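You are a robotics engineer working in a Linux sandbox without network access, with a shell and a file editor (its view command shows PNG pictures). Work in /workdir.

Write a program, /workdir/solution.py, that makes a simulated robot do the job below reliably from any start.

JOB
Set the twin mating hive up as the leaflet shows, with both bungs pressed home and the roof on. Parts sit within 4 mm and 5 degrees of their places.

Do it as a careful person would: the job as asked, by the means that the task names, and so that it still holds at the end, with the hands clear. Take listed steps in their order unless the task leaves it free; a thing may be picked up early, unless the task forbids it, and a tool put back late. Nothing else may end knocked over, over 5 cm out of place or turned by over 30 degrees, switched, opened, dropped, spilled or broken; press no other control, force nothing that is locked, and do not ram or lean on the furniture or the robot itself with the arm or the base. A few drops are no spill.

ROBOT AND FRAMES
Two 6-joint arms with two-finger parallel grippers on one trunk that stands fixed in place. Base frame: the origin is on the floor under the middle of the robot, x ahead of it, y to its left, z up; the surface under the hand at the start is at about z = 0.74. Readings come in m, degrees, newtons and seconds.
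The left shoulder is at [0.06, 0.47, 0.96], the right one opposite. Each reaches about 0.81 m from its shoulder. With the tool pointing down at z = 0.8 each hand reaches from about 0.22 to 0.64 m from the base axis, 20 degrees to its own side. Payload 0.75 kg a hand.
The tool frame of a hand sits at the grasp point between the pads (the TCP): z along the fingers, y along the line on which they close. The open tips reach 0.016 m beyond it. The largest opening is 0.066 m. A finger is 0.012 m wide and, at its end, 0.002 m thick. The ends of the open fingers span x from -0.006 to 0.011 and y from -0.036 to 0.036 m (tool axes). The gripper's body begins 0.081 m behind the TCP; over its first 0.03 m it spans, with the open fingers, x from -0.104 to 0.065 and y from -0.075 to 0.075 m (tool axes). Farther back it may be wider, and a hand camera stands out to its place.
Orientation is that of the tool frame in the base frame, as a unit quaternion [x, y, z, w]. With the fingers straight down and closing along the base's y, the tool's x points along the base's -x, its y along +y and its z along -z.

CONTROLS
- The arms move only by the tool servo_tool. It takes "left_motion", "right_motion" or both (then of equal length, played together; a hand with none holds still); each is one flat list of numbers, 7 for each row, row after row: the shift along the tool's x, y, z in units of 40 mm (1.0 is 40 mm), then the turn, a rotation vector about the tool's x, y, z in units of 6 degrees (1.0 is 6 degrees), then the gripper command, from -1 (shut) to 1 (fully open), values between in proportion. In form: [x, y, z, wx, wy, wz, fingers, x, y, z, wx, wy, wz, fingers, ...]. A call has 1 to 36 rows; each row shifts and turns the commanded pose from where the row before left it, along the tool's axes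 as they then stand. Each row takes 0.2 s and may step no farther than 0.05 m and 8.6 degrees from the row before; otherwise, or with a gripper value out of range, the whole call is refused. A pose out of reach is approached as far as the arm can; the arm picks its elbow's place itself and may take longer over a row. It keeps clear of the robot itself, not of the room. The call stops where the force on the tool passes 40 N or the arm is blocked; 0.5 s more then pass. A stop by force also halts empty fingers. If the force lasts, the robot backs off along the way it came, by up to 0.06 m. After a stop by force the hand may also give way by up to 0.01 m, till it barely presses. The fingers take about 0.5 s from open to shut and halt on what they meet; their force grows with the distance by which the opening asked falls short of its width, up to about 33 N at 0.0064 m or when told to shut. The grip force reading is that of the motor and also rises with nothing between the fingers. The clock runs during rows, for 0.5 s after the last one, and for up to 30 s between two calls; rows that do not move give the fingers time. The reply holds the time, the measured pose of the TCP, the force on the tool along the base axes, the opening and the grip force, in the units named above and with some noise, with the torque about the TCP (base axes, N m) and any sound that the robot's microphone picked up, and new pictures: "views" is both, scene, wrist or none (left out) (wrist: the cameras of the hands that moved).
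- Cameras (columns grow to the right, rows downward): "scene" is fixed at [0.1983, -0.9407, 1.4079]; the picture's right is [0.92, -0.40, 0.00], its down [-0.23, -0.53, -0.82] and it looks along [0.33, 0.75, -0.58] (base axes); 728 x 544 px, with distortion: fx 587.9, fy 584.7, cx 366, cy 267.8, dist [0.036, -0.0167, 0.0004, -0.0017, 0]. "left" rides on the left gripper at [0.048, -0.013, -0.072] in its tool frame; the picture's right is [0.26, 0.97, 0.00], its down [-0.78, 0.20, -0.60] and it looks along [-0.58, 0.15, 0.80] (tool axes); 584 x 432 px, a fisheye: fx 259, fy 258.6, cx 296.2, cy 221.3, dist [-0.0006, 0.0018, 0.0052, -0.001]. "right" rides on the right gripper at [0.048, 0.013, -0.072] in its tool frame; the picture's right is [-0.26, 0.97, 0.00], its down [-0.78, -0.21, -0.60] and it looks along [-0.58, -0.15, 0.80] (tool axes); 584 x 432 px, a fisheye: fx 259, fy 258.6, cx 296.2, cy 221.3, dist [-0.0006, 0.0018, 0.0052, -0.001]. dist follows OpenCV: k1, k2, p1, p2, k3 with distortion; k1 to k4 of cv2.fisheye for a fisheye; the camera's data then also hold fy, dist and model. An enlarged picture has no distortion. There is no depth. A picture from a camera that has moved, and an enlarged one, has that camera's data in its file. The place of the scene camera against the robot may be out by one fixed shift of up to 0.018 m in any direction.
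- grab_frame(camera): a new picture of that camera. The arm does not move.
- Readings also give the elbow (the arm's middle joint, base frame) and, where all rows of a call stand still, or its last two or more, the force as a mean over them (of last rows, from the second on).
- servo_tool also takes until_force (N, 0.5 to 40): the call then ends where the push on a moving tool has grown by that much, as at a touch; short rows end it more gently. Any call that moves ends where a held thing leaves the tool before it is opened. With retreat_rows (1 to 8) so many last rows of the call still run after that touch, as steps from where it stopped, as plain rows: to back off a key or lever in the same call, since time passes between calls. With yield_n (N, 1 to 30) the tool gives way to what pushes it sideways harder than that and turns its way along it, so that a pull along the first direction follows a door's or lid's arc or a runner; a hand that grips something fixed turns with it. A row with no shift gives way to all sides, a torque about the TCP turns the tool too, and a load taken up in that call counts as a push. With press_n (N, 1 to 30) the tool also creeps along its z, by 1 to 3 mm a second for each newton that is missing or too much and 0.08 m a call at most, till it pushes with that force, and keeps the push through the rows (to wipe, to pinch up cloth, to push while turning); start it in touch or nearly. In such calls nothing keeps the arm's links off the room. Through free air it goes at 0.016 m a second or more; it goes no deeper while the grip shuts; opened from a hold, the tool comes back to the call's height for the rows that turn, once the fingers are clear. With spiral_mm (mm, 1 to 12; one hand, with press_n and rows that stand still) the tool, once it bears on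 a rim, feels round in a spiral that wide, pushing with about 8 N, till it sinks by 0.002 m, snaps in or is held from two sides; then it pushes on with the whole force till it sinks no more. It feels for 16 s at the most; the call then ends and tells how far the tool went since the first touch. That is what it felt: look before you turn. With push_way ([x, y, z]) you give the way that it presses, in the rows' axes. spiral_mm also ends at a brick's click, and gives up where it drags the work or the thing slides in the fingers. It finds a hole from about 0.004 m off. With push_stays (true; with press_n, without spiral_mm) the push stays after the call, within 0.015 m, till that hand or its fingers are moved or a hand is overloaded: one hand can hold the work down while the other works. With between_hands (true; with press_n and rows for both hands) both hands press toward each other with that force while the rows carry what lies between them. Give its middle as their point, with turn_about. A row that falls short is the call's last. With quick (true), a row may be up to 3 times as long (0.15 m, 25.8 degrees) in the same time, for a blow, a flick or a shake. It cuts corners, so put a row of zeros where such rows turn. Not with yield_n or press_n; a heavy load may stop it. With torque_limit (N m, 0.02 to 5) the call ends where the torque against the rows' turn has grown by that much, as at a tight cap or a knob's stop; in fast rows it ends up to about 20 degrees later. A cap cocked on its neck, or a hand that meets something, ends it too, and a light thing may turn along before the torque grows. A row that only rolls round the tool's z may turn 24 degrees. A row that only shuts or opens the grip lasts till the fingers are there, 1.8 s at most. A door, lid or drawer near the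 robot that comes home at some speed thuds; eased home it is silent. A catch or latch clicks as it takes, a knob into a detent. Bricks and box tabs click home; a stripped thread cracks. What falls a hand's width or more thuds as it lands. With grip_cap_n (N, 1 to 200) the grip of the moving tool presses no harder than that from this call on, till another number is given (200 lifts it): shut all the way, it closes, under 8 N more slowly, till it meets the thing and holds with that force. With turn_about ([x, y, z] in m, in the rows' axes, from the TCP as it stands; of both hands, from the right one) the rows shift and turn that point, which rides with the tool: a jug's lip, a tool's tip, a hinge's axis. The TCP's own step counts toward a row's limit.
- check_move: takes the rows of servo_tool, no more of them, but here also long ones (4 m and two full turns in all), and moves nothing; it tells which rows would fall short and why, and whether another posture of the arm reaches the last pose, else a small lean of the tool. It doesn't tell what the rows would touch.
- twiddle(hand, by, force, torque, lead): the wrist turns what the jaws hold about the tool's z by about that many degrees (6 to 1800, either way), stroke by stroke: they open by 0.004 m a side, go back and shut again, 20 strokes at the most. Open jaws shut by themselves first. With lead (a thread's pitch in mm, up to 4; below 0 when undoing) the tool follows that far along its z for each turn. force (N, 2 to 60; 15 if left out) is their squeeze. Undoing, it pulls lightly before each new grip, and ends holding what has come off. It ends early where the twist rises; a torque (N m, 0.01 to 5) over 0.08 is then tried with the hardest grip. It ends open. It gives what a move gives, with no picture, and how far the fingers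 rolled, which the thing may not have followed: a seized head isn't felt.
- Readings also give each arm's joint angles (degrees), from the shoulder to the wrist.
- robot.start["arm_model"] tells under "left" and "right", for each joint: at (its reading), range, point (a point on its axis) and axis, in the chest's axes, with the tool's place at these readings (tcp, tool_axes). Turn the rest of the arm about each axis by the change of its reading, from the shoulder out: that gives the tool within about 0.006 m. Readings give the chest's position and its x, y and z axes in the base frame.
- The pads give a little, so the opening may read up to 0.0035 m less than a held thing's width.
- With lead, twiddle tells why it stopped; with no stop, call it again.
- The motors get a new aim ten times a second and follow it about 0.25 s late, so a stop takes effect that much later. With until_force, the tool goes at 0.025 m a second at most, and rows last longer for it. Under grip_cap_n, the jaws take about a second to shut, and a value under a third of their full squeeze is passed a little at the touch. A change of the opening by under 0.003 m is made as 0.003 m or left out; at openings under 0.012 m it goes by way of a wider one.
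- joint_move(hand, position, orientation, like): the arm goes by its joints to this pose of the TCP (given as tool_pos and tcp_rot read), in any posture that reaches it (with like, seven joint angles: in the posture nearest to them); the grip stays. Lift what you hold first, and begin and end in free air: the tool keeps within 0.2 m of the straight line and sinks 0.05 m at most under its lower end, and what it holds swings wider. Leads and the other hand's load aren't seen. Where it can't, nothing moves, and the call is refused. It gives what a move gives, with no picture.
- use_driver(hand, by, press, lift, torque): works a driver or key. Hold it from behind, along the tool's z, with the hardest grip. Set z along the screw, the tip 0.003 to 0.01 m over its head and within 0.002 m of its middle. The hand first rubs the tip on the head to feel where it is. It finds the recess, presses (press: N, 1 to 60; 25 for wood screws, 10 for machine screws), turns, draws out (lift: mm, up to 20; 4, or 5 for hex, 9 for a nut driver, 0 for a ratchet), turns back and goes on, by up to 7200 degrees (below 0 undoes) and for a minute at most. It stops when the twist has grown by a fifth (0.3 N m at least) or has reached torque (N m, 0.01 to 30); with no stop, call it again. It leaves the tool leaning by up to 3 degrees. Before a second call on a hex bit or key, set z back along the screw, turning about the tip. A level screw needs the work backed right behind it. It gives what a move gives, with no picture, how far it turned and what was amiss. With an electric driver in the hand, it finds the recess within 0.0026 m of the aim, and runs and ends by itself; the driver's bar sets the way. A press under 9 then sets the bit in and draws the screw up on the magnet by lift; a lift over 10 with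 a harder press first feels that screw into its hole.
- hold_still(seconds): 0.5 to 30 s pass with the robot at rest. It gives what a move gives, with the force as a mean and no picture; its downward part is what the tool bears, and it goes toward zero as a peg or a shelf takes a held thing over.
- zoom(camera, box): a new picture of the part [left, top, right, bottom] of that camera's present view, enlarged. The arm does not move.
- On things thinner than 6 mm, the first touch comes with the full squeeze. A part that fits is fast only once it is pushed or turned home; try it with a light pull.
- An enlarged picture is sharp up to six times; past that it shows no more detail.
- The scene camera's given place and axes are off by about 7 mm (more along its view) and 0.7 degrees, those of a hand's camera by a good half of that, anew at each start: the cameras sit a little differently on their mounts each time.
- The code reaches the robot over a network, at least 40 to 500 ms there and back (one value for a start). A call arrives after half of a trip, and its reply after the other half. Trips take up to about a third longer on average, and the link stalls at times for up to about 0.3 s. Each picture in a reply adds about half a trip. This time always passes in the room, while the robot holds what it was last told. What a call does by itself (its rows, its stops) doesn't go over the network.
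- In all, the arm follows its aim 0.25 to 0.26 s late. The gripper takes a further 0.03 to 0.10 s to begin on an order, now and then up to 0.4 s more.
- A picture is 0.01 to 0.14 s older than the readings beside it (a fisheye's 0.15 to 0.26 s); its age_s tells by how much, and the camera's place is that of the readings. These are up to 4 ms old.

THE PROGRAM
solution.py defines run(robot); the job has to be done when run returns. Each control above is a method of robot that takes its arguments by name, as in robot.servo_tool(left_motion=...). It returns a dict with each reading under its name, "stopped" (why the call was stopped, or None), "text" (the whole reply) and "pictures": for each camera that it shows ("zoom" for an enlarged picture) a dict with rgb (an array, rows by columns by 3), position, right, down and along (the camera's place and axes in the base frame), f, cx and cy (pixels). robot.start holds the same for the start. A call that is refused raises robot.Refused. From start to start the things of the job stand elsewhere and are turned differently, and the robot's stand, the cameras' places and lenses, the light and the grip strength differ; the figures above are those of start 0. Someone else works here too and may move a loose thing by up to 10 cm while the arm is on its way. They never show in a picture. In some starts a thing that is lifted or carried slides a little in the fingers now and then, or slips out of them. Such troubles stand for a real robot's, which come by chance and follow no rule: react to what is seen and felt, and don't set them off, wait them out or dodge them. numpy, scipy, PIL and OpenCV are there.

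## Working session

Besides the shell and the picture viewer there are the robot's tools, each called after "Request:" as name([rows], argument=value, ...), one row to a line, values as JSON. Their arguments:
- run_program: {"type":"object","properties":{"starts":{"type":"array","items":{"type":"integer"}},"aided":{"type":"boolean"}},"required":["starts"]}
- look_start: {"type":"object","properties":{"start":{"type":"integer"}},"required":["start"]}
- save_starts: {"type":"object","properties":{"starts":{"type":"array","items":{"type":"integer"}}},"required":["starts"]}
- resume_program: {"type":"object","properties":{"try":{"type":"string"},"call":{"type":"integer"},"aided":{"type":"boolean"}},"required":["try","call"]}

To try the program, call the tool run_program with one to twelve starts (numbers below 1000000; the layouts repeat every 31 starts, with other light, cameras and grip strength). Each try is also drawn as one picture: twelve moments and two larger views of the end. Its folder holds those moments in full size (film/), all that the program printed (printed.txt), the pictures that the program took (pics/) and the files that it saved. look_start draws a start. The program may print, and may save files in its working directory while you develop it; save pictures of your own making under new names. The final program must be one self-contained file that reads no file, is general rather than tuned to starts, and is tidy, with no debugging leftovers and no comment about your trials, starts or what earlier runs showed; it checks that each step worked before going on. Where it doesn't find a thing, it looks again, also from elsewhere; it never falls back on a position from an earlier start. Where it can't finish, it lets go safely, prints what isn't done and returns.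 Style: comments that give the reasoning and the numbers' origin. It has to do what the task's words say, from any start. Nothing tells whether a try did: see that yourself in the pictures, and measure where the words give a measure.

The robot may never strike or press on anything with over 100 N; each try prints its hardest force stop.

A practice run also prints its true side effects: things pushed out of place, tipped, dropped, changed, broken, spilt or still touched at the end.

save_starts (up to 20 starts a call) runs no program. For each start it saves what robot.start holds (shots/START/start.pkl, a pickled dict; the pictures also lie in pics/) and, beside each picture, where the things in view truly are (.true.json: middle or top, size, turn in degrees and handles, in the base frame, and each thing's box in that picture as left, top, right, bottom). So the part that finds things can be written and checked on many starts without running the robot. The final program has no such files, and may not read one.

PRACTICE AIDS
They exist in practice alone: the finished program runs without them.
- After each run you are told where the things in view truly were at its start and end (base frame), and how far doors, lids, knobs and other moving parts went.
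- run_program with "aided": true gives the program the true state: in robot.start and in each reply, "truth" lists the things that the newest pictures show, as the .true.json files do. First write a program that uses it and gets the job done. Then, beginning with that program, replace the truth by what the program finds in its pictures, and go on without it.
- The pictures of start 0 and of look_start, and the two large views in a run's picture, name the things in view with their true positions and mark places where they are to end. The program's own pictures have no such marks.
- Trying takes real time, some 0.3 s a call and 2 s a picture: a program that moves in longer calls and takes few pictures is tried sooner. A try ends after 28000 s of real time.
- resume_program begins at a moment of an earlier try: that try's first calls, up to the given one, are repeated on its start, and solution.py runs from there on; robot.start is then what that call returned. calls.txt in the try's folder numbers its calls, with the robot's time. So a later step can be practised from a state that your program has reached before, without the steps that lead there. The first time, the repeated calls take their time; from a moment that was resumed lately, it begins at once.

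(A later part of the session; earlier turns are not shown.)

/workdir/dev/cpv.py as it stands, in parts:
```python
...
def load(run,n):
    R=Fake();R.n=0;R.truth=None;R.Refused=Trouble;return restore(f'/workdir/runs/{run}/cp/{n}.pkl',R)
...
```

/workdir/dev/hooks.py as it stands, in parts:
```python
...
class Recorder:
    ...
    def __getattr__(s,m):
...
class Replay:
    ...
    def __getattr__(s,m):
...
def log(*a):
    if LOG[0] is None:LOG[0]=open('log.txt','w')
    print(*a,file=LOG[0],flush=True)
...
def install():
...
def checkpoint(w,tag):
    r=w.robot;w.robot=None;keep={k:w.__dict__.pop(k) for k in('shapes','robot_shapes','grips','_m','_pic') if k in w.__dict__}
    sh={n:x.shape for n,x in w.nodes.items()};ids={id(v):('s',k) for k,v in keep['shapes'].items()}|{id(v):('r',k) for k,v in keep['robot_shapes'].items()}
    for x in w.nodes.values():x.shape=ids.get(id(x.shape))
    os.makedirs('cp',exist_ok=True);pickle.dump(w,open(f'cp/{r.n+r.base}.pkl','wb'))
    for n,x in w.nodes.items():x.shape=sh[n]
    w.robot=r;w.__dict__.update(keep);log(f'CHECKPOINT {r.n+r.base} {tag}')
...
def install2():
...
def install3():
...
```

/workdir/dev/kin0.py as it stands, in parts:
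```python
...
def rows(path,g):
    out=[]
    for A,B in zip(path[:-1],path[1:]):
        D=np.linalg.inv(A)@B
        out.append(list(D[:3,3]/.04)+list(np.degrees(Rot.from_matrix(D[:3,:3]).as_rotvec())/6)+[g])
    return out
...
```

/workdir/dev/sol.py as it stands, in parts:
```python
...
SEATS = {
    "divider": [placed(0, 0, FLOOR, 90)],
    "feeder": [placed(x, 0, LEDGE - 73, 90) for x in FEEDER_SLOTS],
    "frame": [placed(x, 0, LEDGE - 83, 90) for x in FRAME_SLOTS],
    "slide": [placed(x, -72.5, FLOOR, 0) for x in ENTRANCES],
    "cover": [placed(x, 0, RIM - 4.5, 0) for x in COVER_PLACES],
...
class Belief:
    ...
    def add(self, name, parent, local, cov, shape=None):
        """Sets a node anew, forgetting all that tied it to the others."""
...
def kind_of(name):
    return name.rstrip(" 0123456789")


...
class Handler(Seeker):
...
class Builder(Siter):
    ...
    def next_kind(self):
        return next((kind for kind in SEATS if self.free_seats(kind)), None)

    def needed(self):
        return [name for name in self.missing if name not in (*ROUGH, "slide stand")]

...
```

```bash
cd /workdir && cat > dev/run_drop.py <<'EOF'
"""practice: lets chosen parts fall during the first carry, to try the recovery"""
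import os;os.environ['OMP_NUM_THREADS']='1'
import sys;sys.path.insert(0,'/workdir/dev')
from sol import *
from hooks import *
import sol,resource,json
class Dropper(Recorder):
    armed=None
    def servo_tool(s,**k):
        call=Recorder.__getattr__(s,'servo_tool')
        if s.armed and s.armed[0]+'_motion' in k:
            h,n,w=s.armed;rows=np.array(k[h+'_motion']).reshape(-1,7)
            if len(rows)>n+4:
                s.armed=None;rows=rows[:n+4].copy();rows[n:,6]=min(1,2*(w+.008)/.066-1)
                call(**{h+'_motion':rows.ravel().tolist()});r=dict(call(**{h+'_motion':[0,0,0,0,0,0,-1]*3}))
                log(f'DROPPED #{s.n} row {n}');r['stopped']='injected drop';return r
        return call(**k)
def run(robot):
    rng=np.random.default_rng(int(abs(robot.start['left_tool_pos'][0])*1e4+abs(robot.start['right_tool_pos'][1])*1e4))
    C=json.load(open('/workdir/dev/drop.json'));C=C[int(rng.integers(len(C)))];log('CONFIG',C)
    for k in C.get('skip',()):sol.SEATS.pop(k)
    install();install2();install3();R=Dropper(robot);done=set()
    take=sol.Handler.take
    def t(s,plan):
        take(s,plan)
        if kind_of(plan.name) in C['drop'] and plan.name not in done:
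            done.add(plan.name);R.armed=plan.hand,int(rng.integers(0,C.get('rows',7))),plan.width
    sol.Handler.take=t
    step=sol.Builder.step
    def st(s):
        if C.get('nosite'):s.sited=True
        if s.next_kind()==C.get('until','-') and not s.unchecked:return False
        if C.get('halt') and done and not R.armed and not s.needed() and not s.unconfirmed:checkpoint(s,'halt');return False
        return step(s)
    sol.Builder.step=st
    sol.run(R);log('END real %.0f cpu %.0f MEM'%(time.time()-T0,time.process_time()),resource.getrusage(0).ru_maxrss/1e3)
EOF
echo '[{"drop":["divider"],"nosite":1,"halt":1,"rows":6}]' > dev/drop.json; cp dev/run_drop.py solution.py
```

```text
(no output)
```

Request:
run_program(starts=[0,4,6,12,13,16], aided=true)

```text
start 0: the program ran to its end; ended at 216 s after 69 calls; force stops 0; side effects: none; picture: runs/038_start0/film.png
truly, at the start (base frame, m): twin mating hive middle [0.577, -0.148, 0.797], turned -179.0 degrees; divider middle [0.355, 0.252, 0.8], turned 0.0 degrees; mini frame middle [0.53, 0.257, 0.799], turned 0.0 degrees; mini frame middle [0.53, 0.209, 0.799], turned 0.0 degrees; mini frame middle [0.53, 0.161, 0.799], turned 0.0 degrees; mini frame middle [0.53, 0.113, 0.799], turned 0.0 degrees; mini feeder middle [0.525, 0.022, 0.78], turned -8.0 degrees; queen guard slide middle [0.279, -0.362, 0.744], turned -120.0 degrees; inner cover middle [0.343, 0.035, 0.752], turned 10.0 degrees; mini feeder middle [0.373, 0.373, 0.78], turned -30.0 degrees; queen guard slide middle [0.375, -0.311, 0.758], turned 58.0 degrees; inner cover middle [0.324, -0.194, 0.752], turned 1.0 degrees; mating hive roof middle [0.436, -0.508, 0.775], turned 10.0 degrees; cork bung middle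 [0.563, -0.297, 0.749], turned -156.0 degrees; cork bung middle [0.64, -0.279, 0.749], turned -169.0 degrees
truly, at the end (base frame, m): twin mating hive middle [0.577, -0.148, 0.797], turned -179.0 degrees; divider middle [0.361, 0.252, 0.8], turned 0.0 degrees; mini frame middle [0.53, 0.257, 0.799], turned 0.0 degrees; mini frame middle [0.53, 0.209, 0.799], turned 0.0 degrees; mini frame middle [0.53, 0.161, 0.799], turned 0.0 degrees; mini frame middle [0.53, 0.113, 0.799], turned 0.0 degrees; mini feeder middle [0.525, 0.022, 0.78], turned -8.0 degrees; queen guard slide middle [0.279, -0.362, 0.744], turned -120.0 degrees; inner cover middle [0.343, 0.035, 0.752], turned 10.0 degrees; mini feeder middle [0.373, 0.373, 0.78], turned -30.0 degrees; queen guard slide middle [0.375, -0.311, 0.758], turned 58.0 degrees; inner cover middle [0.324, -0.194, 0.752], turned 1.0 degrees; mating hive roof middle [0.436, -0.508, 0.775], turned 10.0 degrees; cork bung middle [0.563, -0.297, 0.749], turned -156.0 degrees; cork bung middle [0.64, -0.279, 0.749], turned -169.0 degrees; comb section middle [0.319, 0.922, 0.794], turned -89.0 degrees

start 4: the program ran to its end; ended at 220 s after 71 calls; force stops 0; side effects: none; picture: runs/038_start4/film.png
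truly, at the start (base frame, m): twin mating hive middle [0.564, 0.088, 0.797], turned -107.0 degrees; divider middle [0.355, 0.452, 0.8], turned 0.0 degrees; mini frame middle [0.53, 0.457, 0.799], turned 0.0 degrees; mini frame middle [0.53, 0.409, 0.799], turned 0.0 degrees; mini frame middle [0.53, 0.361, 0.799], turned 0.0 degrees; mini frame middle [0.53, 0.313, 0.799], turned 0.0 degrees; mini feeder middle [0.32, 0.322, 0.78], turned 2.0 degrees; queen guard slide middle [0.299, -0.22, 0.744], turned -148.0 degrees; inner cover middle [0.345, 0.205, 0.752], turned 4.0 degrees; mini feeder middle [0.355, 0.384, 0.78], turned -178.0 degrees; queen guard slide middle [0.349, -0.105, 0.775], turned -90.0 degrees; inner cover middle [0.32, 0.013, 0.752], turned 4.0 degrees; mating hive roof middle [0.494, -0.297, 0.775], turned 10.0 degrees; cork bung middle [0.424, -0.131, 0.749], turned -110.0 degrees; cork bung middle [0.586, -0.119, 0.749], turned 116.0 degrees
truly, at the end (base frame, m): twin mating hive middle [0.564, 0.088, 0.797], turned -107.0 degrees; divider middle [0.38, 0.452, 0.8], turned 0.0 degrees; mini frame middle [0.53, 0.457, 0.799], turned 0.0 degrees; mini frame middle [0.53, 0.409, 0.799], turned 0.0 degrees; mini frame middle [0.53, 0.361, 0.799], turned 0.0 degrees; mini frame middle [0.53, 0.313, 0.799], turned 0.0 degrees; mini feeder middle [0.32, 0.322, 0.78], turned 2.0 degrees; queen guard slide middle [0.299, -0.22, 0.744], turned -148.0 degrees; inner cover middle [0.345, 0.205, 0.752], turned 4.0 degrees; mini feeder middle [0.355, 0.384, 0.78], turned -178.0 degrees; queen guard slide middle [0.349, -0.105, 0.775], turned -90.0 degrees; inner cover middle [0.32, 0.013, 0.752], turned 4.0 degrees; mating hive roof middle [0.494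, -0.297, 0.775], turned 10.0 degrees; cork bung middle [0.424, -0.131, 0.749], turned -110.0 degrees; cork bung middle [0.586, -0.119, 0.749], turned 116.0 degrees

start 6: the program ran to its end; ended at 280 s after 89 calls; force stops 0; side effects: none; picture: runs/038_start6/film.png
truly, at the start (base frame, m): twin mating hive middle [0.498, 0.001, 0.797], turned -91.0 degrees; divider middle [0.355, 0.352, 0.8], turned 0.0 degrees; mini frame middle [0.53, 0.357, 0.799], turned 0.0 degrees; mini frame middle [0.53, 0.309, 0.799], turned 0.0 degrees; mini frame middle [0.53, 0.261, 0.799], turned 0.0 degrees; mini frame middle [0.53, 0.213, 0.799], turned 0.0 degrees; mini feeder middle [0.373, 0.219, 0.78], turned 3.0 degrees; queen guard slide middle [0.328, -0.213, 0.76], turned -33.0 degrees; inner cover middle [0.31, 0.092, 0.752], turned 9.0 degrees; mini feeder middle [0.299, 0.305, 0.78], turned -12.0 degrees; queen guard slide middle [0.43, -0.179, 0.744], turned -36.0 degrees; inner cover middle [0.332, -0.082, 0.752], turned 0.0 degrees; mating hive roof middle [0.533, -0.401, 0.775], turned 157.0 degrees; cork bung middle [0.591, -0.214, 0.749], turned -111.0 degrees; cork bung middle [0.532, -0.202, 0.749], turned 4.0 degrees
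truly, at the end (base frame, m): twin mating hive middle [0.498, 0.001, 0.797], turned -91.0 degrees; divider middle [0.358, 0.352, 0.8], turned 0.0 degrees; mini frame middle [0.53, 0.357, 0.799], turned 0.0 degrees; mini frame middle [0.53, 0.309, 0.799], turned 0.0 degrees; mini frame middle [0.53, 0.261, 0.799], turned 0.0 degrees; mini frame middle [0.53, 0.213, 0.799], turned 0.0 degrees; mini feeder middle [0.373, 0.219, 0.78], turned 3.0 degrees; queen guard slide middle [0.328, -0.213, 0.76], turned -33.0 degrees; inner cover middle [0.31, 0.092, 0.752], turned 9.0 degrees; mini feeder middle [0.299, 0.305, 0.78], turned -12.0 degrees; queen guard slide middle [0.43, -0.179, 0.744], turned -36.0 degrees; inner cover middle [0.332, -0.082, 0.752], turned 0.0 degrees; mating hive roof middle [0.533, -0.401, 0.775], turned 157.0 degrees; cork bung middle [0.591, -0.214, 0.749], turned -111.0 degrees; cork bung middle [0.532, -0.202, 0.749], turned 4.0 degrees; comb section middle [0.319, 1.022, 0.794], turned -89.0 degrees

start 12: the program ran to its end; ended at 240 s after 85 calls; force stops 0; side effects: none; picture: runs/038_start12/film.png
truly, at the start (base frame, m): twin mating hive middle [0.507, -0.05, 0.797], turned -91.0 degrees; divider middle [0.355, 0.302, 0.8], turned 0.0 degrees; mini frame middle [0.53, 0.307, 0.799], turned 0.0 degrees; mini frame middle [0.53, 0.259, 0.799], turned 0.0 degrees; mini frame middle [0.53, 0.211, 0.799], turned 0.0 degrees; mini frame middle [0.53, 0.163, 0.799], turned 0.0 degrees; mini feeder middle [0.337, 0.175, 0.78], turned -173.0 degrees; queen guard slide middle [0.289, -0.255, 0.775], turned -90.0 degrees; inner cover middle [0.307, 0.05, 0.752], turned 6.0 degrees; mini feeder middle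 [0.321, 0.36, 0.78], turned -163.0 degrees; queen guard slide middle [0.42, -0.242, 0.744], turned 58.0 degrees; inner cover middle [0.328, -0.126, 0.752], turned 4.0 degrees; mating hive roof middle [0.43, -0.473, 0.775], turned 121.0 degrees; cork bung middle [0.536, -0.249, 0.749], turned -146.0 degrees; cork bung middle [0.61, -0.25, 0.749], turned -47.0 degrees
truly, at the end (base frame, m): twin mating hive middle [0.507, -0.05, 0.797], turned -91.0 degrees; divider middle [0.368, 0.296, 0.822], turned 0.0 degrees; mini frame middle [0.53, 0.308, 0.799], turned 0.0 degrees; mini frame middle [0.53, 0.259, 0.799], turned 0.0 degrees; mini frame middle [0.53, 0.211, 0.799], turned 0.0 degrees; mini frame middle [0.53, 0.163, 0.799], turned 0.0 degrees; mini feeder middle [0.337, 0.175, 0.78], turned -173.0 degrees; queen guard slide middle [0.289, -0.255, 0.775], turned -90.0 degrees; inner cover middle [0.307, 0.05, 0.752], turned 6.0 degrees; mini feeder middle [0.321, 0.36, 0.78], turned -163.0 degrees; queen guard slide middle [0.42, -0.242, 0.744], turned 58.0 degrees; inner cover middle [0.328, -0.126, 0.752], turned 4.0 degrees; mating hive roof middle [0.43, -0.473, 0.775], turned 121.0 degrees; comb section middle [0.319, 0.972, 0.794], turned -89.0 degrees; comb section middle [0.401, 0.972, 0.794], turned -90.0 degrees

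start 13: the program ran to its end; ended at 356 s after 115 calls; force stops 0; side effects: none; picture: runs/038_start13/film.png
truly, at the start (base frame, m): twin mating hive middle [0.516, 0.002, 0.797], turned -89.0 degrees; divider middle [0.355, 0.352, 0.8], turned 0.0 degrees; mini frame middle [0.53, 0.357, 0.799], turned 0.0 degrees; mini frame middle [0.53, 0.309, 0.799], turned 0.0 degrees; mini frame middle [0.53, 0.261, 0.799], turned 0.0 degrees; mini frame middle [0.53, 0.213, 0.799], turned 0.0 degrees; mini feeder middle [0.335, 0.255, 0.78], turned -117.0 degrees; queen guard slide middle [0.271, -0.253, 0.752], turned -151.0 degrees; inner cover middle [0.339, 0.099, 0.752], turned 4.0 degrees; mini feeder middle [0.574, 0.434, 0.78], turned 30.0 degrees; queen guard slide middle [0.435, -0.2, 0.744], turned 82.0 degrees; inner cover middle [0.341, -0.083, 0.752], turned -12.0 degrees; mating hive roof middle [0.529, -0.409, 0.775], turned 40.0 degrees; cork bung middle [0.647, -0.21, 0.749], turned -137.0 degrees; cork bung middle [0.582, -0.197, 0.749], turned -154.0 degrees
truly, at the end (base frame, m): twin mating hive middle [0.516, 0.002, 0.797], turned -89.0 degrees; divider middle [0.23, 0.451, 0.743], turned 89.0 degrees; mini frame middle [0.53, 0.357, 0.799], turned 0.0 degrees; mini frame middle [0.53, 0.309, 0.799], turned 0.0 degrees; mini frame middle [0.53, 0.261, 0.799], turned 0.0 degrees; mini frame middle [0.53, 0.213, 0.799], turned 0.0 degrees; mini feeder middle [0.335, 0.255, 0.78], turned -117.0 degrees; queen guard slide middle [0.271, -0.253, 0.752], turned -151.0 degrees; inner cover middle [0.339, 0.099, 0.752], turned 4.0 degrees; mini feeder middle [0.574, 0.434, 0.78], turned 30.0 degrees; queen guard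 slide middle [0.435, -0.2, 0.744], turned 82.0 degrees; inner cover middle [0.341, -0.083, 0.752], turned -12.0 degrees; mating hive roof middle [0.529, -0.409, 0.775], turned 40.0 degrees; cork bung middle [0.647, -0.21, 0.749], turned -137.0 degrees; cork bung middle [0.582, -0.197, 0.749], turned -154.0 degrees; comb section middle [0.319, 1.022, 0.794], turned -89.0 degrees

start 16: the program ran to its end; ended at 166 s after 83 calls; force stops 0; side effects: none; picture: runs/038_start16/film.png
truly, at the start (base frame, m): twin mating hive middle [0.619, -0.074, 0.797], turned 8.0 degrees; divider middle [0.405, 0.302, 0.8], turned 0.0 degrees; mini frame middle [0.58, 0.307, 0.799], turned 0.0 degrees; mini frame middle [0.58, 0.259, 0.799], turned 0.0 degrees; mini frame middle [0.58, 0.211, 0.799], turned 0.0 degrees; mini frame middle [0.58, 0.163, 0.799], turned 0.0 degrees; mini feeder middle [0.531, 0.085, 0.78], turned 11.0 degrees; queen guard slide middle [0.339, -0.255, 0.775], turned -90.0 degrees; inner cover middle [0.37, 0.044, 0.752], turned 2.0 degrees; mini feeder middle [0.541, 0.4, 0.78], turned -93.0 degrees; queen guard slide middle [0.355, -0.331, 0.744], turned -44.0 degrees; inner cover middle [0.363, -0.137, 0.752], turned 7.0 degrees; mating hive roof middle [0.582, -0.402, 0.775], turned 7.0 degrees; cork bung middle [0.541, -0.259, 0.749], turned 173.0 degrees; cork bung middle [0.616, -0.249, 0.749], turned 89.0 degrees; comb section middle [0.369, 0.972, 0.794], turned -89.0 degrees
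truly, at the end (base frame, m): twin mating hive middle [0.619, -0.074, 0.797], turned 8.0 degrees; divider middle [0.405, 0.302, 0.8], turned 0.0 degrees; mini frame middle [0.58, 0.307, 0.799], turned 0.0 degrees; mini frame middle [0.58, 0.259, 0.799], turned 0.0 degrees; mini frame middle [0.58, 0.211, 0.799], turned 0.0 degrees; mini frame middle [0.58, 0.163, 0.799], turned 0.0 degrees; mini feeder middle [0.531, 0.085, 0.78], turned 11.0 degrees; queen guard slide middle [0.339, -0.255, 0.775], turned -90.0 degrees; inner cover middle [0.37, 0.044, 0.752], turned 2.0 degrees; mini feeder middle [0.541, 0.4, 0.78], turned -93.0 degrees; queen guard slide middle [0.355, -0.331, 0.744], turned -44.0 degrees; inner cover middle [0.363, -0.137, 0.752], turned 7.0 degrees; mating hive roof middle [0.582, -0.402, 0.775], turned 7.0 degrees; cork bung middle [0.541, -0.259, 0.749], turned 173.0 degrees; cork bung middle [0.616, -0.249, 0.749], turned 89.0 degrees; comb section middle [0.369, 0.972, 0.794], turned -89.0 degrees
Not done: the work did not get on.  Still to be set: divider, feeder, frame, slide, cover, bung, roof.
```

```bash
cd /workdir && cp -r src bak/src_038 && ls && ls runs | tail -20 && wc -l src/* && cat dev/run_drop.py && cat dev/drop.json
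```

```text
bak
build.py
dev
dump.py
mont.py
pics
runs
shots
solution.py
src
start0
v
034_start47
035_start48
035_start50
035_start62
035_start63
035_start64
035_start65
036_start1027
036_start1028
036_start1029
036_start1030
036_start1031
036_start1032
037_start1028
038_start0
038_start12
038_start13
038_start16
038_start4
038_start6
    23 src/00_head.py
    91 src/10_geometry.py
   210 src/20_shapes.py
   148 src/30_arms.py
   139 src/35_grips.py
    89 src/40_belief.py
   236 src/50_vision.py
   186 src/60_world.py
   181 src/62_search.py
   217 src/64_looking.py
   297 src/70_motion.py
   128 src/75_seeking.py
   465 src/80_handling.py
   291 src/85_fitting.py
   184 src/88_siting.py
   137 src/90_job.py
  3022 total
"""practice: lets chosen parts fall during the first carry, to try the recovery"""
import os;os.environ['OMP_NUM_THREADS']='1'
import sys;sys.path.insert(0,'/workdir/dev')
from sol import *
from hooks import *
import sol,resource,json
class Dropper(Recorder):
    armed=None
    def servo_tool(s,**k):
        call=Recorder.__getattr__(s,'servo_tool')
        if s.armed and s.armed[0]+'_motion' in k:
            h,n,w=s.armed;rows=np.array(k[h+'_motion']).reshape(-1,7)
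            if len(rows)>n+4:
                s.armed=None;rows=rows[:n+4].copy();rows[n:,6]=min(1,2*(w+.008)/.066-1)
                call(**{h+'_motion':rows.ravel().tolist()});r=dict(call(**{h+'_motion':[0,0,0,0,0,0,-1]*3}))
                log(f'DROPPED #{s.n} row {n}');r['stopped']='injected drop';return r
        return call(**k)
def run(robot):
    rng=np.random.default_rng(int(abs(robot.start['left_tool_pos'][0])*1e4+abs(robot.start['right_tool_pos'][1])*1e4))
    C=json.load(open('/workdir/dev/drop.json'));C=C[int(rng.integers(len(C)))];log('CONFIG',C)
    for k in C.get('skip',()):sol.SEATS.pop(k)
    install();install2();install3();R=Dropper(robot);done=set()
    take=sol.Handler.take
    def t(s,plan):
        take(s,plan)
        if kind_of(plan.name) in C['drop'] and plan.name not in done:
            done.add(plan.name);R.armed=plan.hand,int(rng.integers(0,C.get('rows',7))),plan.width
    sol.Handler.take=t
    step=sol.Builder.step
    def st(s):
        if C.get('nosite'):s.sited=True
        if s.next_kind()==C.get('until','-') and not s.unchecked:return False
        if C.get('halt') and done and not R.armed and not s.needed() and not s.unconfirmed:checkpoint(s,'halt');return False
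        return step(s)
    sol.Builder.step=st
    sol.run(R);log('END real %.0f cpu %.0f MEM'%(time.time()-T0,time.process_time()),resource.getrusage(0).ru_maxrss/1e3)
[{"drop":["divider"],"nosite":1,"halt":1,"rows":6}]
```

```bash
cd /workdir && cat src/90_job.py && cat src/88_siting.py
```

```text
# ---------------------------------------------------------------------------------------------
# The job.  Each step is chosen afresh from what is believed, so after any trouble the program
# only has to get its hands clear and its belief right again.
# ---------------------------------------------------------------------------------------------

PATIENCE = 40           # steps without a part more in its seat
# Before these parts hide them, and at the end, the parts that may have shifted since are looked at again.
AUDITS = {"cover": ("feeder", "frame"), "roof": ("cover", "bung"), None: ("slide", "roof")}


class Builder(Siter):
    def __init__(self, robot):
        super().__init__(robot)
        self.sited, self.audits = False, dict(AUDITS)
        # A plan that finds no choice at all ends in one of the last two.
        self.mishaps = Trouble, robot.Refused, ValueError, LookupError

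    def next_kind(self):
        return next((kind for kind in SEATS if self.free_seats(kind)), None)

    def needed(self):
        return [name for name in self.missing if name not in (*ROUGH, "slide stand")]

    def step(self):
        """Does the next thing that is to be done; False once there is none."""
        holder, needed = next((hand for hand in HANDS if self.arms[hand].load), None), self.needed()
        unpressed = [name for name in self.seated
                     if kind_of(name) == "bung" and name not in self.snapped and self.presses[name] < PRESSES]
        if needed and not (holder and "hive" in self.things):
            self.seek(needed)
            if self.needed():
                raise Trouble(f"the {self.needed()[0]} is nowhere to be seen")
        elif holder and self.sited and kind_of(self.arms[holder].load) == self.next_kind():
            self.deliver(holder)
        elif holder:
            self.put_down(holder)
        elif self.unconfirmed:
            self.confirm(next(iter(self.unconfirmed)))
        elif self.unchecked:
            self.check_seat(self.unchecked[0])
        elif unpressed:
            self.press_home(unpressed[0])
        elif self.next_kind() in self.audits:
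            for hand in HANDS:
                self.rest(hand)
            self.audit(self.audits.pop(self.next_kind()))
        elif self.next_kind():
            self.keep_clear = []
            self.review([name for name in self.unseated() if name not in FIXTURES])
            if not self.needed():
                self.sited = self.fetch(self.next_kind()) if self.sited else not self.move_hive()
        else:
            return False
        return True

    def refit(self, hand):
        """Finds a thing again that has turned or slid between the fingers."""
        name = self.arms[hand].load
        node, picture, about = self.nodes[name], self.shoot(hand), pose(p=PINCH)
        held, guesses = node.local, []
        for angle in sorted(np.arange(-100, 101, 20) * DEG, key=abs):
            node.local = about @ pose(turn(1, angle)) @ inverse(about) @ held
            match = self.match(picture, name, 6 * node.play)
            if match.count >= 25 and match.support > SURE:
                guesses.append((match.score - 0.2 * abs(angle), match))
        node.local = held
        if guesses:
            match = max(guesses, key=lambda guess: guess[0])[1]
            node.local = self.nodes[f"{hand} camera"].local @ match.seen
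            self.loosen(name, 4 * node.play)
            self.absorb(name, match)
        return bool(guesses)

    def recover(self):
        """Gets the hands clear of everything, and finds out what they still hold."""
        self.note(self.robot.hold_still(seconds=0.6))
        for hand, arm in sorted(self.arms.items(), key=lambda item: item[1].load is not None):
            with contextlib.suppress(*self.mishaps):
                if arm.load and not self.holds(hand):
                    name, arm.load = arm.load, None
                    self.attach(name, None)
                    self.lose(name)
                if arm.load == "hive":
                    self.let_go(hand)
                elif arm.load:
                    known = self.look(hand, [arm.load])[arm.load] is not False or self.refit(hand)
                    if "hive" in self.things:
                        self.lift_out(hand)
                    else:
                        self.nudge(hand, RIM * MM * UP)
                    if not known:
                        self.put_down_blind(hand)
                elif not self.at_rest(hand):
                    self.withdraw(hand, max(arm.opening + 0.01, FULL_OPENING * (arm.fingers + 1) / 2))

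    def work(self):
        """Goes on step by step until the job is done or stops getting on; returns what was last amiss."""
        best, idle, amiss = 0, 0, None
        while idle < PATIENCE:
            try:
                if not self.step():
                    return None
            except self.mishaps as trouble:
                amiss, idle = str(trouble), idle + 2
                self.recover()
            best, idle = max(best, len(self.seated)), 0 if len(self.seated) > best else idle + 1
        return amiss or "the work did not get on"

    def finish(self):
        """Leaves nothing in the hands and the hands clear."""
        for hand, arm in self.arms.items():
            with contextlib.suppress(*self.mishaps):
                if arm.load:
                    self.put_down(hand)
            # Failing that, the thing is set down on whatever is under it.
            with contextlib.suppress(*self.mishaps):
                if arm.load:
                    for _ in range(4):
                        self.press(hand, 2, rows=30)
                    self.let_go(hand)
            with contextlib.suppress(*self.mishaps):
                self.rest(hand)


def run(robot):
    builder = Builder(robot)
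    builder.survey()
    amiss = builder.work()
    builder.finish()
    if amiss:
        left = [kind for kind in SEATS if not builder.all_seated(kind)]
        print(f"Not done: {amiss}.  Still to be set: {', '.join(left) or 'nothing'}.")
    for name in builder.seated:
        if kind_of(name) == "bung" and name not in builder.snapped:
            print(f"Not sure: {name} was not heard to snap home.")


# ---------------------------------------------------------------------------------------------
# Siting the hive.  Where it stands, the arms may not reach all its seats, above all when its front
# faces away.  It is too heavy for one hand to lift, so it is drawn over the bench by a wall.
# ---------------------------------------------------------------------------------------------

SITE_STEP, SITE_TURN = 0.015, 7.5 * DEG
BERTH = 0.012           # the moving hive keeps this far from other things
MOVING, CLEARING = 40, 10       # the costs of moving the hive at all, and of each thing put aside for that


class Siter(Fitter):
    def fixed(self):
        return [name for name in self.around("hive") if name not in (*self.loose(), *self.seated)]

    def taking_costs(self, hand, name, names):
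        grips = self.grips[kind_of(name)]
        tools = self.pose(name) @ grips.tools
        return grips.costs + self.rate(hand, tools, grips.widths + 0.01, self.lift_for(name), names)

    def entry_costs(self, kind):
        """For each hand and hold: about what it costs to get a part of a kind into it."""
        grips, name = self.grips[kind], next(name for name in self.unseated() if kind_of(name) == kind)
        costs = {hand: self.taking_costs(hand, name, []) for hand in HANDS}
        if kind in RESTS:
            costs = {hand: np.minimum(cost, REGRASP + grips.costs) for hand, cost in costs.items()}
        for _ in range(2):
            costs = {hand: np.minimum(costs[hand], (grips.passing_costs + costs[OTHER_HAND[hand]]).min(1) + grips.costs)
                     for hand in HANDS}
        return costs

    def building_costs(self, sites):
        """About what it costs to fill all seats, for each of a stack of the hive's poses."""
        total, floor = np.zeros(len(sites)), lying(self.shapes["hive"], np.eye(3))
        parts = [(self.shapes["hive"], floor)]
        for kind, seats in SEATS.items():
            parts += [(self.shapes[kind], floor @ seat) for seat in seats]
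            if self.all_seated(kind):
                continue
            grips, entry = self.grips[kind], self.entry_costs(kind)
            usable = grips.fit & grips.off_bench(lying(self.shapes[kind], np.eye(3)))
            probes = self.hand_probes(grips.widths[usable].max() + SETTING_ROOM)
            for index, seat in enumerate(seats, len(parts) - len(seats)):
                tools = (seat @ likenesses(kind)[:2 - (kind == "bung"), None] @ grips.tools[usable]).reshape(-1, 4, 4)
                free = clearance(floor @ shift(z=DROP[kind]) @ tools, probes, parts[:index] + parts[index + 1:]) > -MM
                if kind == "bung":
                    # Upright fingers reach 0.56 m from the shoulder; to press on a bung they had better not lean much.
                    total += (np.maximum(from_shoulders((sites @ seat)[:, :3, 3]) - 0.56, 0) / 0.045) ** 2
                best = np.full(len(sites), np.inf)
                for hand in HANDS:
                    entries = np.resize((entry[hand] + blindness(kind, grips.tools))[usable], len(tools))
                    holds = np.flatnonzero(free & np.isfinite(entries))
                    holds = holds[::1 + len(holds) // 90]
                    open_sites = np.flatnonzero(np.isfinite(total))
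                    poses = sites[open_sites, None] @ tools[holds]
                    # An arm near the end of its reach is coarse, and the hive may yet shift a little.
                    cost = strain(solve(poses, hand))
                    near = np.isfinite(cost)
                    cost[near] = np.maximum(cost[near], strain(solve(shift(z=HOVER[kind]) @ poses[near], hand)))
                    cost = np.where(cost < 2.1, 2 * cost + entries[holds], np.inf)
                    if kind == "slide":
                        near = np.isfinite(cost)
                        room = clearance(poses[near], grips.probes[::3], self.solids(self.fixed()))
                        cost[near] += np.where(room > 0.01, 0, np.inf)
                    best[open_sites] = np.minimum(best[open_sites], cost.min(1, initial=np.inf))
                total += best
        return total

    def access_gaps(self, name, prints):
        """The room that footprints of the hive leave for a hand that takes a thing or, failing that, draws it out."""
        grips = self.grips[kind_of(name)]
        holds = np.vstack([grips.tools[self.taking_costs(hand, name, self.fixed()) < 8] for hand in HANDS])
        tools, pull = self.pose(name) @ holds, 0 if len(holds) else 0.035
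        if not len(tools):
            tools = pose(p=self.middle(name) + 0.01 * UP) @ leaning(self.rng, 5000) @ pose(p=-FINGERTIP)
            tools = np.vstack([tools[self.rate(hand, tools, 0, 0.02, self.fixed()) < 8] for hand in HANDS])
        hands = apply(tools[::1 + len(tools) // 20], grips.probes[:, :3])
        gaps = [ground_gap(prints, footprint(points[points[:, 2] < TABLE_Z + (RIM + 20) * MM])) for points in hands]
        return np.max(gaps, axis=0) - pull if gaps else np.ones(len(prints))

    def plan_site(self):
        """The hive's poses on its way to the best site; for each loose thing in that way, how soon it is."""
        M, hull = self.pose("hive"), self.shapes["hive"].hull
        steps = np.stack(np.meshgrid(np.arange(-16, 7), np.arange(-16, 17), np.arange(48), indexing="ij"), -1)
        cells = np.arange(steps.size // 3).reshape(steps.shape[:3])
        start, steps = cells[16, 16, 0], steps.reshape(-1, 3)
        sites = standing(*(M[:2, 3] + SITE_STEP * steps[:, :2]).T, TABLE_Z, yaw_of(M) + SITE_TURN * steps[:, 2])
        prints = (footprint(hull @ np.swapaxes(sites[:48, :3, :3], 1, 2))[steps[:, 2]]
                  + sites[:, :3, 3].astype(np.float32) @ COMPASS.T)

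        def too_near(gaps):
            return gaps < min(BERTH, gaps[start] - MM)

        gaps = [self.bench_gap(prints)] + [ground_gap(prints, self.footprint(name)) for name in self.fixed()]
        barred = np.any([too_near(gap) for gap in gaps], axis=0) | (abs(steps[:, :2] - [-5, 0]) >= [11, 16]).any(1)
        tight = sum((np.maximum(2.5 * BERTH - gap, 0) / BERTH) ** 2 for gap in gaps) / 3
        loose = self.loose()
        covers = np.array([too_near(ground_gap(prints, self.footprint(name))) for name in loose])
        takeable = np.isfinite([self.plan_taking(name, None, self.loose(name)).cost for name in loose])
        prices = np.where(takeable, CLEARING, 15 * CLEARING)
        sources, targets, weights = [], [], []
        for move in itertools.product((-1, 0, 1), repeat=3):
            a, b = cells.ravel(), np.roll(cells, move, (0, 1, 2)).ravel()
            a, b = a[~barred[a] & ~barred[b]], b[~barred[a] & ~barred[b]]
            sources.append(a)
            targets.append(b)
            weights.append(0.3 * np.linalg.norm(move) + tight[b] + prices @ (covers[:, b] & ~covers[:, a]))
        sources, targets, weights = map(np.concatenate, (sources, targets, weights))
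        graph = csr_matrix((weights, (sources, targets)), (cells.size, cells.size))
        distances, previous = dijkstra(graph, indices=start, return_predecessors=True)

        ends = np.flatnonzero(np.isfinite(distances) & (steps % 2 == 0).all(1))
        shuts_in = np.array([self.access_gaps(name, prints[ends]) < 0.005 for name in loose]) & ~covers[:, ends]
        costs = distances[ends] + MOVING * (ends != start) + self.building_costs(sites[ends]) + prices @ shuts_in
        # A slide that falls from its entrance has to land on the bench.
        entrances = footprint(apply(sites[ends], np.array(SEATS["slide"])[:, :3, 3]))
        costs += (np.maximum(0.09 - self.bench_gap(entrances), 0) / 0.02) ** 2
        if not np.isfinite(costs.min()):
            raise Trouble("there is no site at which the hive can be built")
        path = [ends[np.argmin(costs)]]
        while path[0] != start:
            path.insert(0, previous[path[0]])
        blockers = {name: np.argmax(covered) if covered.any() else len(path) for name, covered, shut
                    in zip(loose, covers[:, path], shuts_in[:, np.argmin(costs)]) if covered.any() or shut}
        return sites[path], blockers

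    def move_hive(self):
        """Does the next thing to get the hive to a good site; False if it is there."""
        path, blockers = self.plan_site()
        if len(path) == 1:
            return False
        self.keep_clear = list(footprint(apply(path, self.shapes["hive"].hull)) + BERTH)
        plans = [plan for plan in map(self.plan_clearing, blockers) if np.isfinite(plan.cost)]
        if plans:
            self.pick_up(min(plans, key=lambda plan: plan.cost))
        else:
            self.drag(path[:min(blockers.values(), default=len(path))])
        return True

    def drag(self, path):
        """Draws the hive along a path, as far as one hold will do."""
        grips, plans = self.grips["hive"], []
        for hand in HANDS:
            holds, angles = np.arange(len(grips.tools)), solve(path[0] @ grips.tools, hand)
            # Fingers that lean along the wall have a longer hold on it, to turn it by.
            worst = grips.costs + 2 * abs(grips.tools[:, 2, 2] + 0.75)
            for count, M in enumerate(path):
                with self.imagining({"hive": M}):
                    cost = self.rate(hand, M @ grips.tools[holds], 0.03, 0, self.around("hive"))
                now = solve(M @ grips.tools[holds], hand)
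                good = (cost < 6) & (abs(now - angles).max(1) < 35 * DEG)
                holds, angles, worst = holds[good], now[good], worst[good] + cost[good] / len(path)
                if not len(holds):
                    break
                plans.append((worst.min() - 1.5 * count, count, hand, holds[np.argmin(worst)]))
        _, count, hand, grip = min(plans, default=(0, 0, None, None))
        if not count:
            raise Trouble("no hand can move the hive")
        self.rest(OTHER_HAND[hand])
        self.reach_for(hand, "hive", grips.tools[grip], grips.widths[grip])
        self.grip(hand, "hive", grip)
        self.haul(hand, path[1:count + 1])
        self.glide(hand, self.pose(hand), afresh=True)
        self.let_go(hand)
        self.inspect(hand, "hive")

    def haul(self, hand, path):
        """The hive trails the hand by some degrees, so the hand's camera corrects its lead as it goes."""
        node = self.nodes["hive"]
        for index, M in enumerate(path):
            for _ in range(3):
                # The bench sets the height: the hand gives way to it, at a little under its own 1.3 N per mm.
                aim = M @ inverse(node.local)
                rise = self.miss(hand, aim)[0][2] + 0.5 * MM * self.arms[hand].force[2]
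                self.glide(hand, shift(z=rise) @ aim, SLOW, node.local[:3, 3])
                if index % 2 == 0 or index == len(path) - 1:
                    self.loosen("hive", spread(1.5, 1.5))
                    self.check_load(hand)
                distance, angle = gap(self.pose("hive"), M)
                if distance < BERTH and angle < 6 * DEG:
                    break
            else:
                raise Trouble("the hive does not follow the hand")
```

```bash
cd /workdir && for s in 12 13; do echo == $s; tail -25 runs/038_start$s/printed.txt | cut -c1-220; done
```

```text
== 12
== 13
```

```bash
cd /workdir && ls runs/038_start13 runs/038_start12; cd dev; ./hl 038_start13 | cut -c1-1500; echo; ./hl 038_start12 | cut -c1-1500; cat hl
```

```text
runs/038_start12:
calls.pkl
calls.txt
cp
film
film.png
log.txt
pics
printed.txt
solution.py
views.pkl

runs/038_start13:
calls.pkl
calls.txt
cp
film
film.png
log.txt
pics
printed.txt
solution.py
views.pkl
038_start13 ?slide1 ?slide2 ?bung1 ?feeder2 #57L:divider set [#70 L arm stopped: injected drop] seek ?divider ?divider ?divider ?divider ?divider ?divider END real 495 cpu 118 MEM 360.528

038_start12 ?slide1 ?slide2 ?bung1 ?bung2 #57L:divider set [#69 L arm stopped: injected drop] seek ?divider END real 366 cpu 80 MEM 366.628
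#!/usr/bin/env python
"""hl RUN [from-call]: one-line story"""
import sys,re
out=[];n0=int(sys.argv[2]) if len(sys.argv)>2 else 0;n=0
for l in open(f'/workdir/runs/{sys.argv[1]}/log.txt'):
    w=l.split();m=re.search(r'#(\d+)',l)
    if m:n=int(m[1])
    if not w or n<n0:continue
    sh=lambda s:s.replace('right','R').replace('left','L').replace('the ','')
    if w[0]=='REACH':out.append(f"{w[1]}{w[2][0].upper()}:{''.join(w[3:[i for i,x in enumerate(w) if x.startswith('pinch')][0]])}")
    elif w[0]=='CONFIRM':out.append('?'+w[2]+(w[3] if w[3:] and w[3].isdigit() else ''))
    elif w[0]=='SET':out.append('set')
    elif w[0]=='CHECK':out.append('OK.')
    elif w[0] in('PASS','PUTDOWN','DRAWOUT','SEEK','BLIND','HAUL','TOUCH'):out.append(w[0].lower())
    elif w[0]=='REFIT':out.append('refit'+w[1][0])
    elif w[0]=='press(2,)' and 'swayTrue' in l:out.append('~')
    elif w[0]=='TROUBLE':out.append('['+sh(' '.join(w[1:]))[:75].replace('stopped: stopped in row','row').replace(' hand)',')')+']')
    elif w[0]=='NOTE' and 'heard' in l:out.append('<'+' '.join(w[3:])+'>')
    elif w[0] in('CRASH','END'):out.append(l.strip())
print(sys.argv[1],' '.join(out))
```

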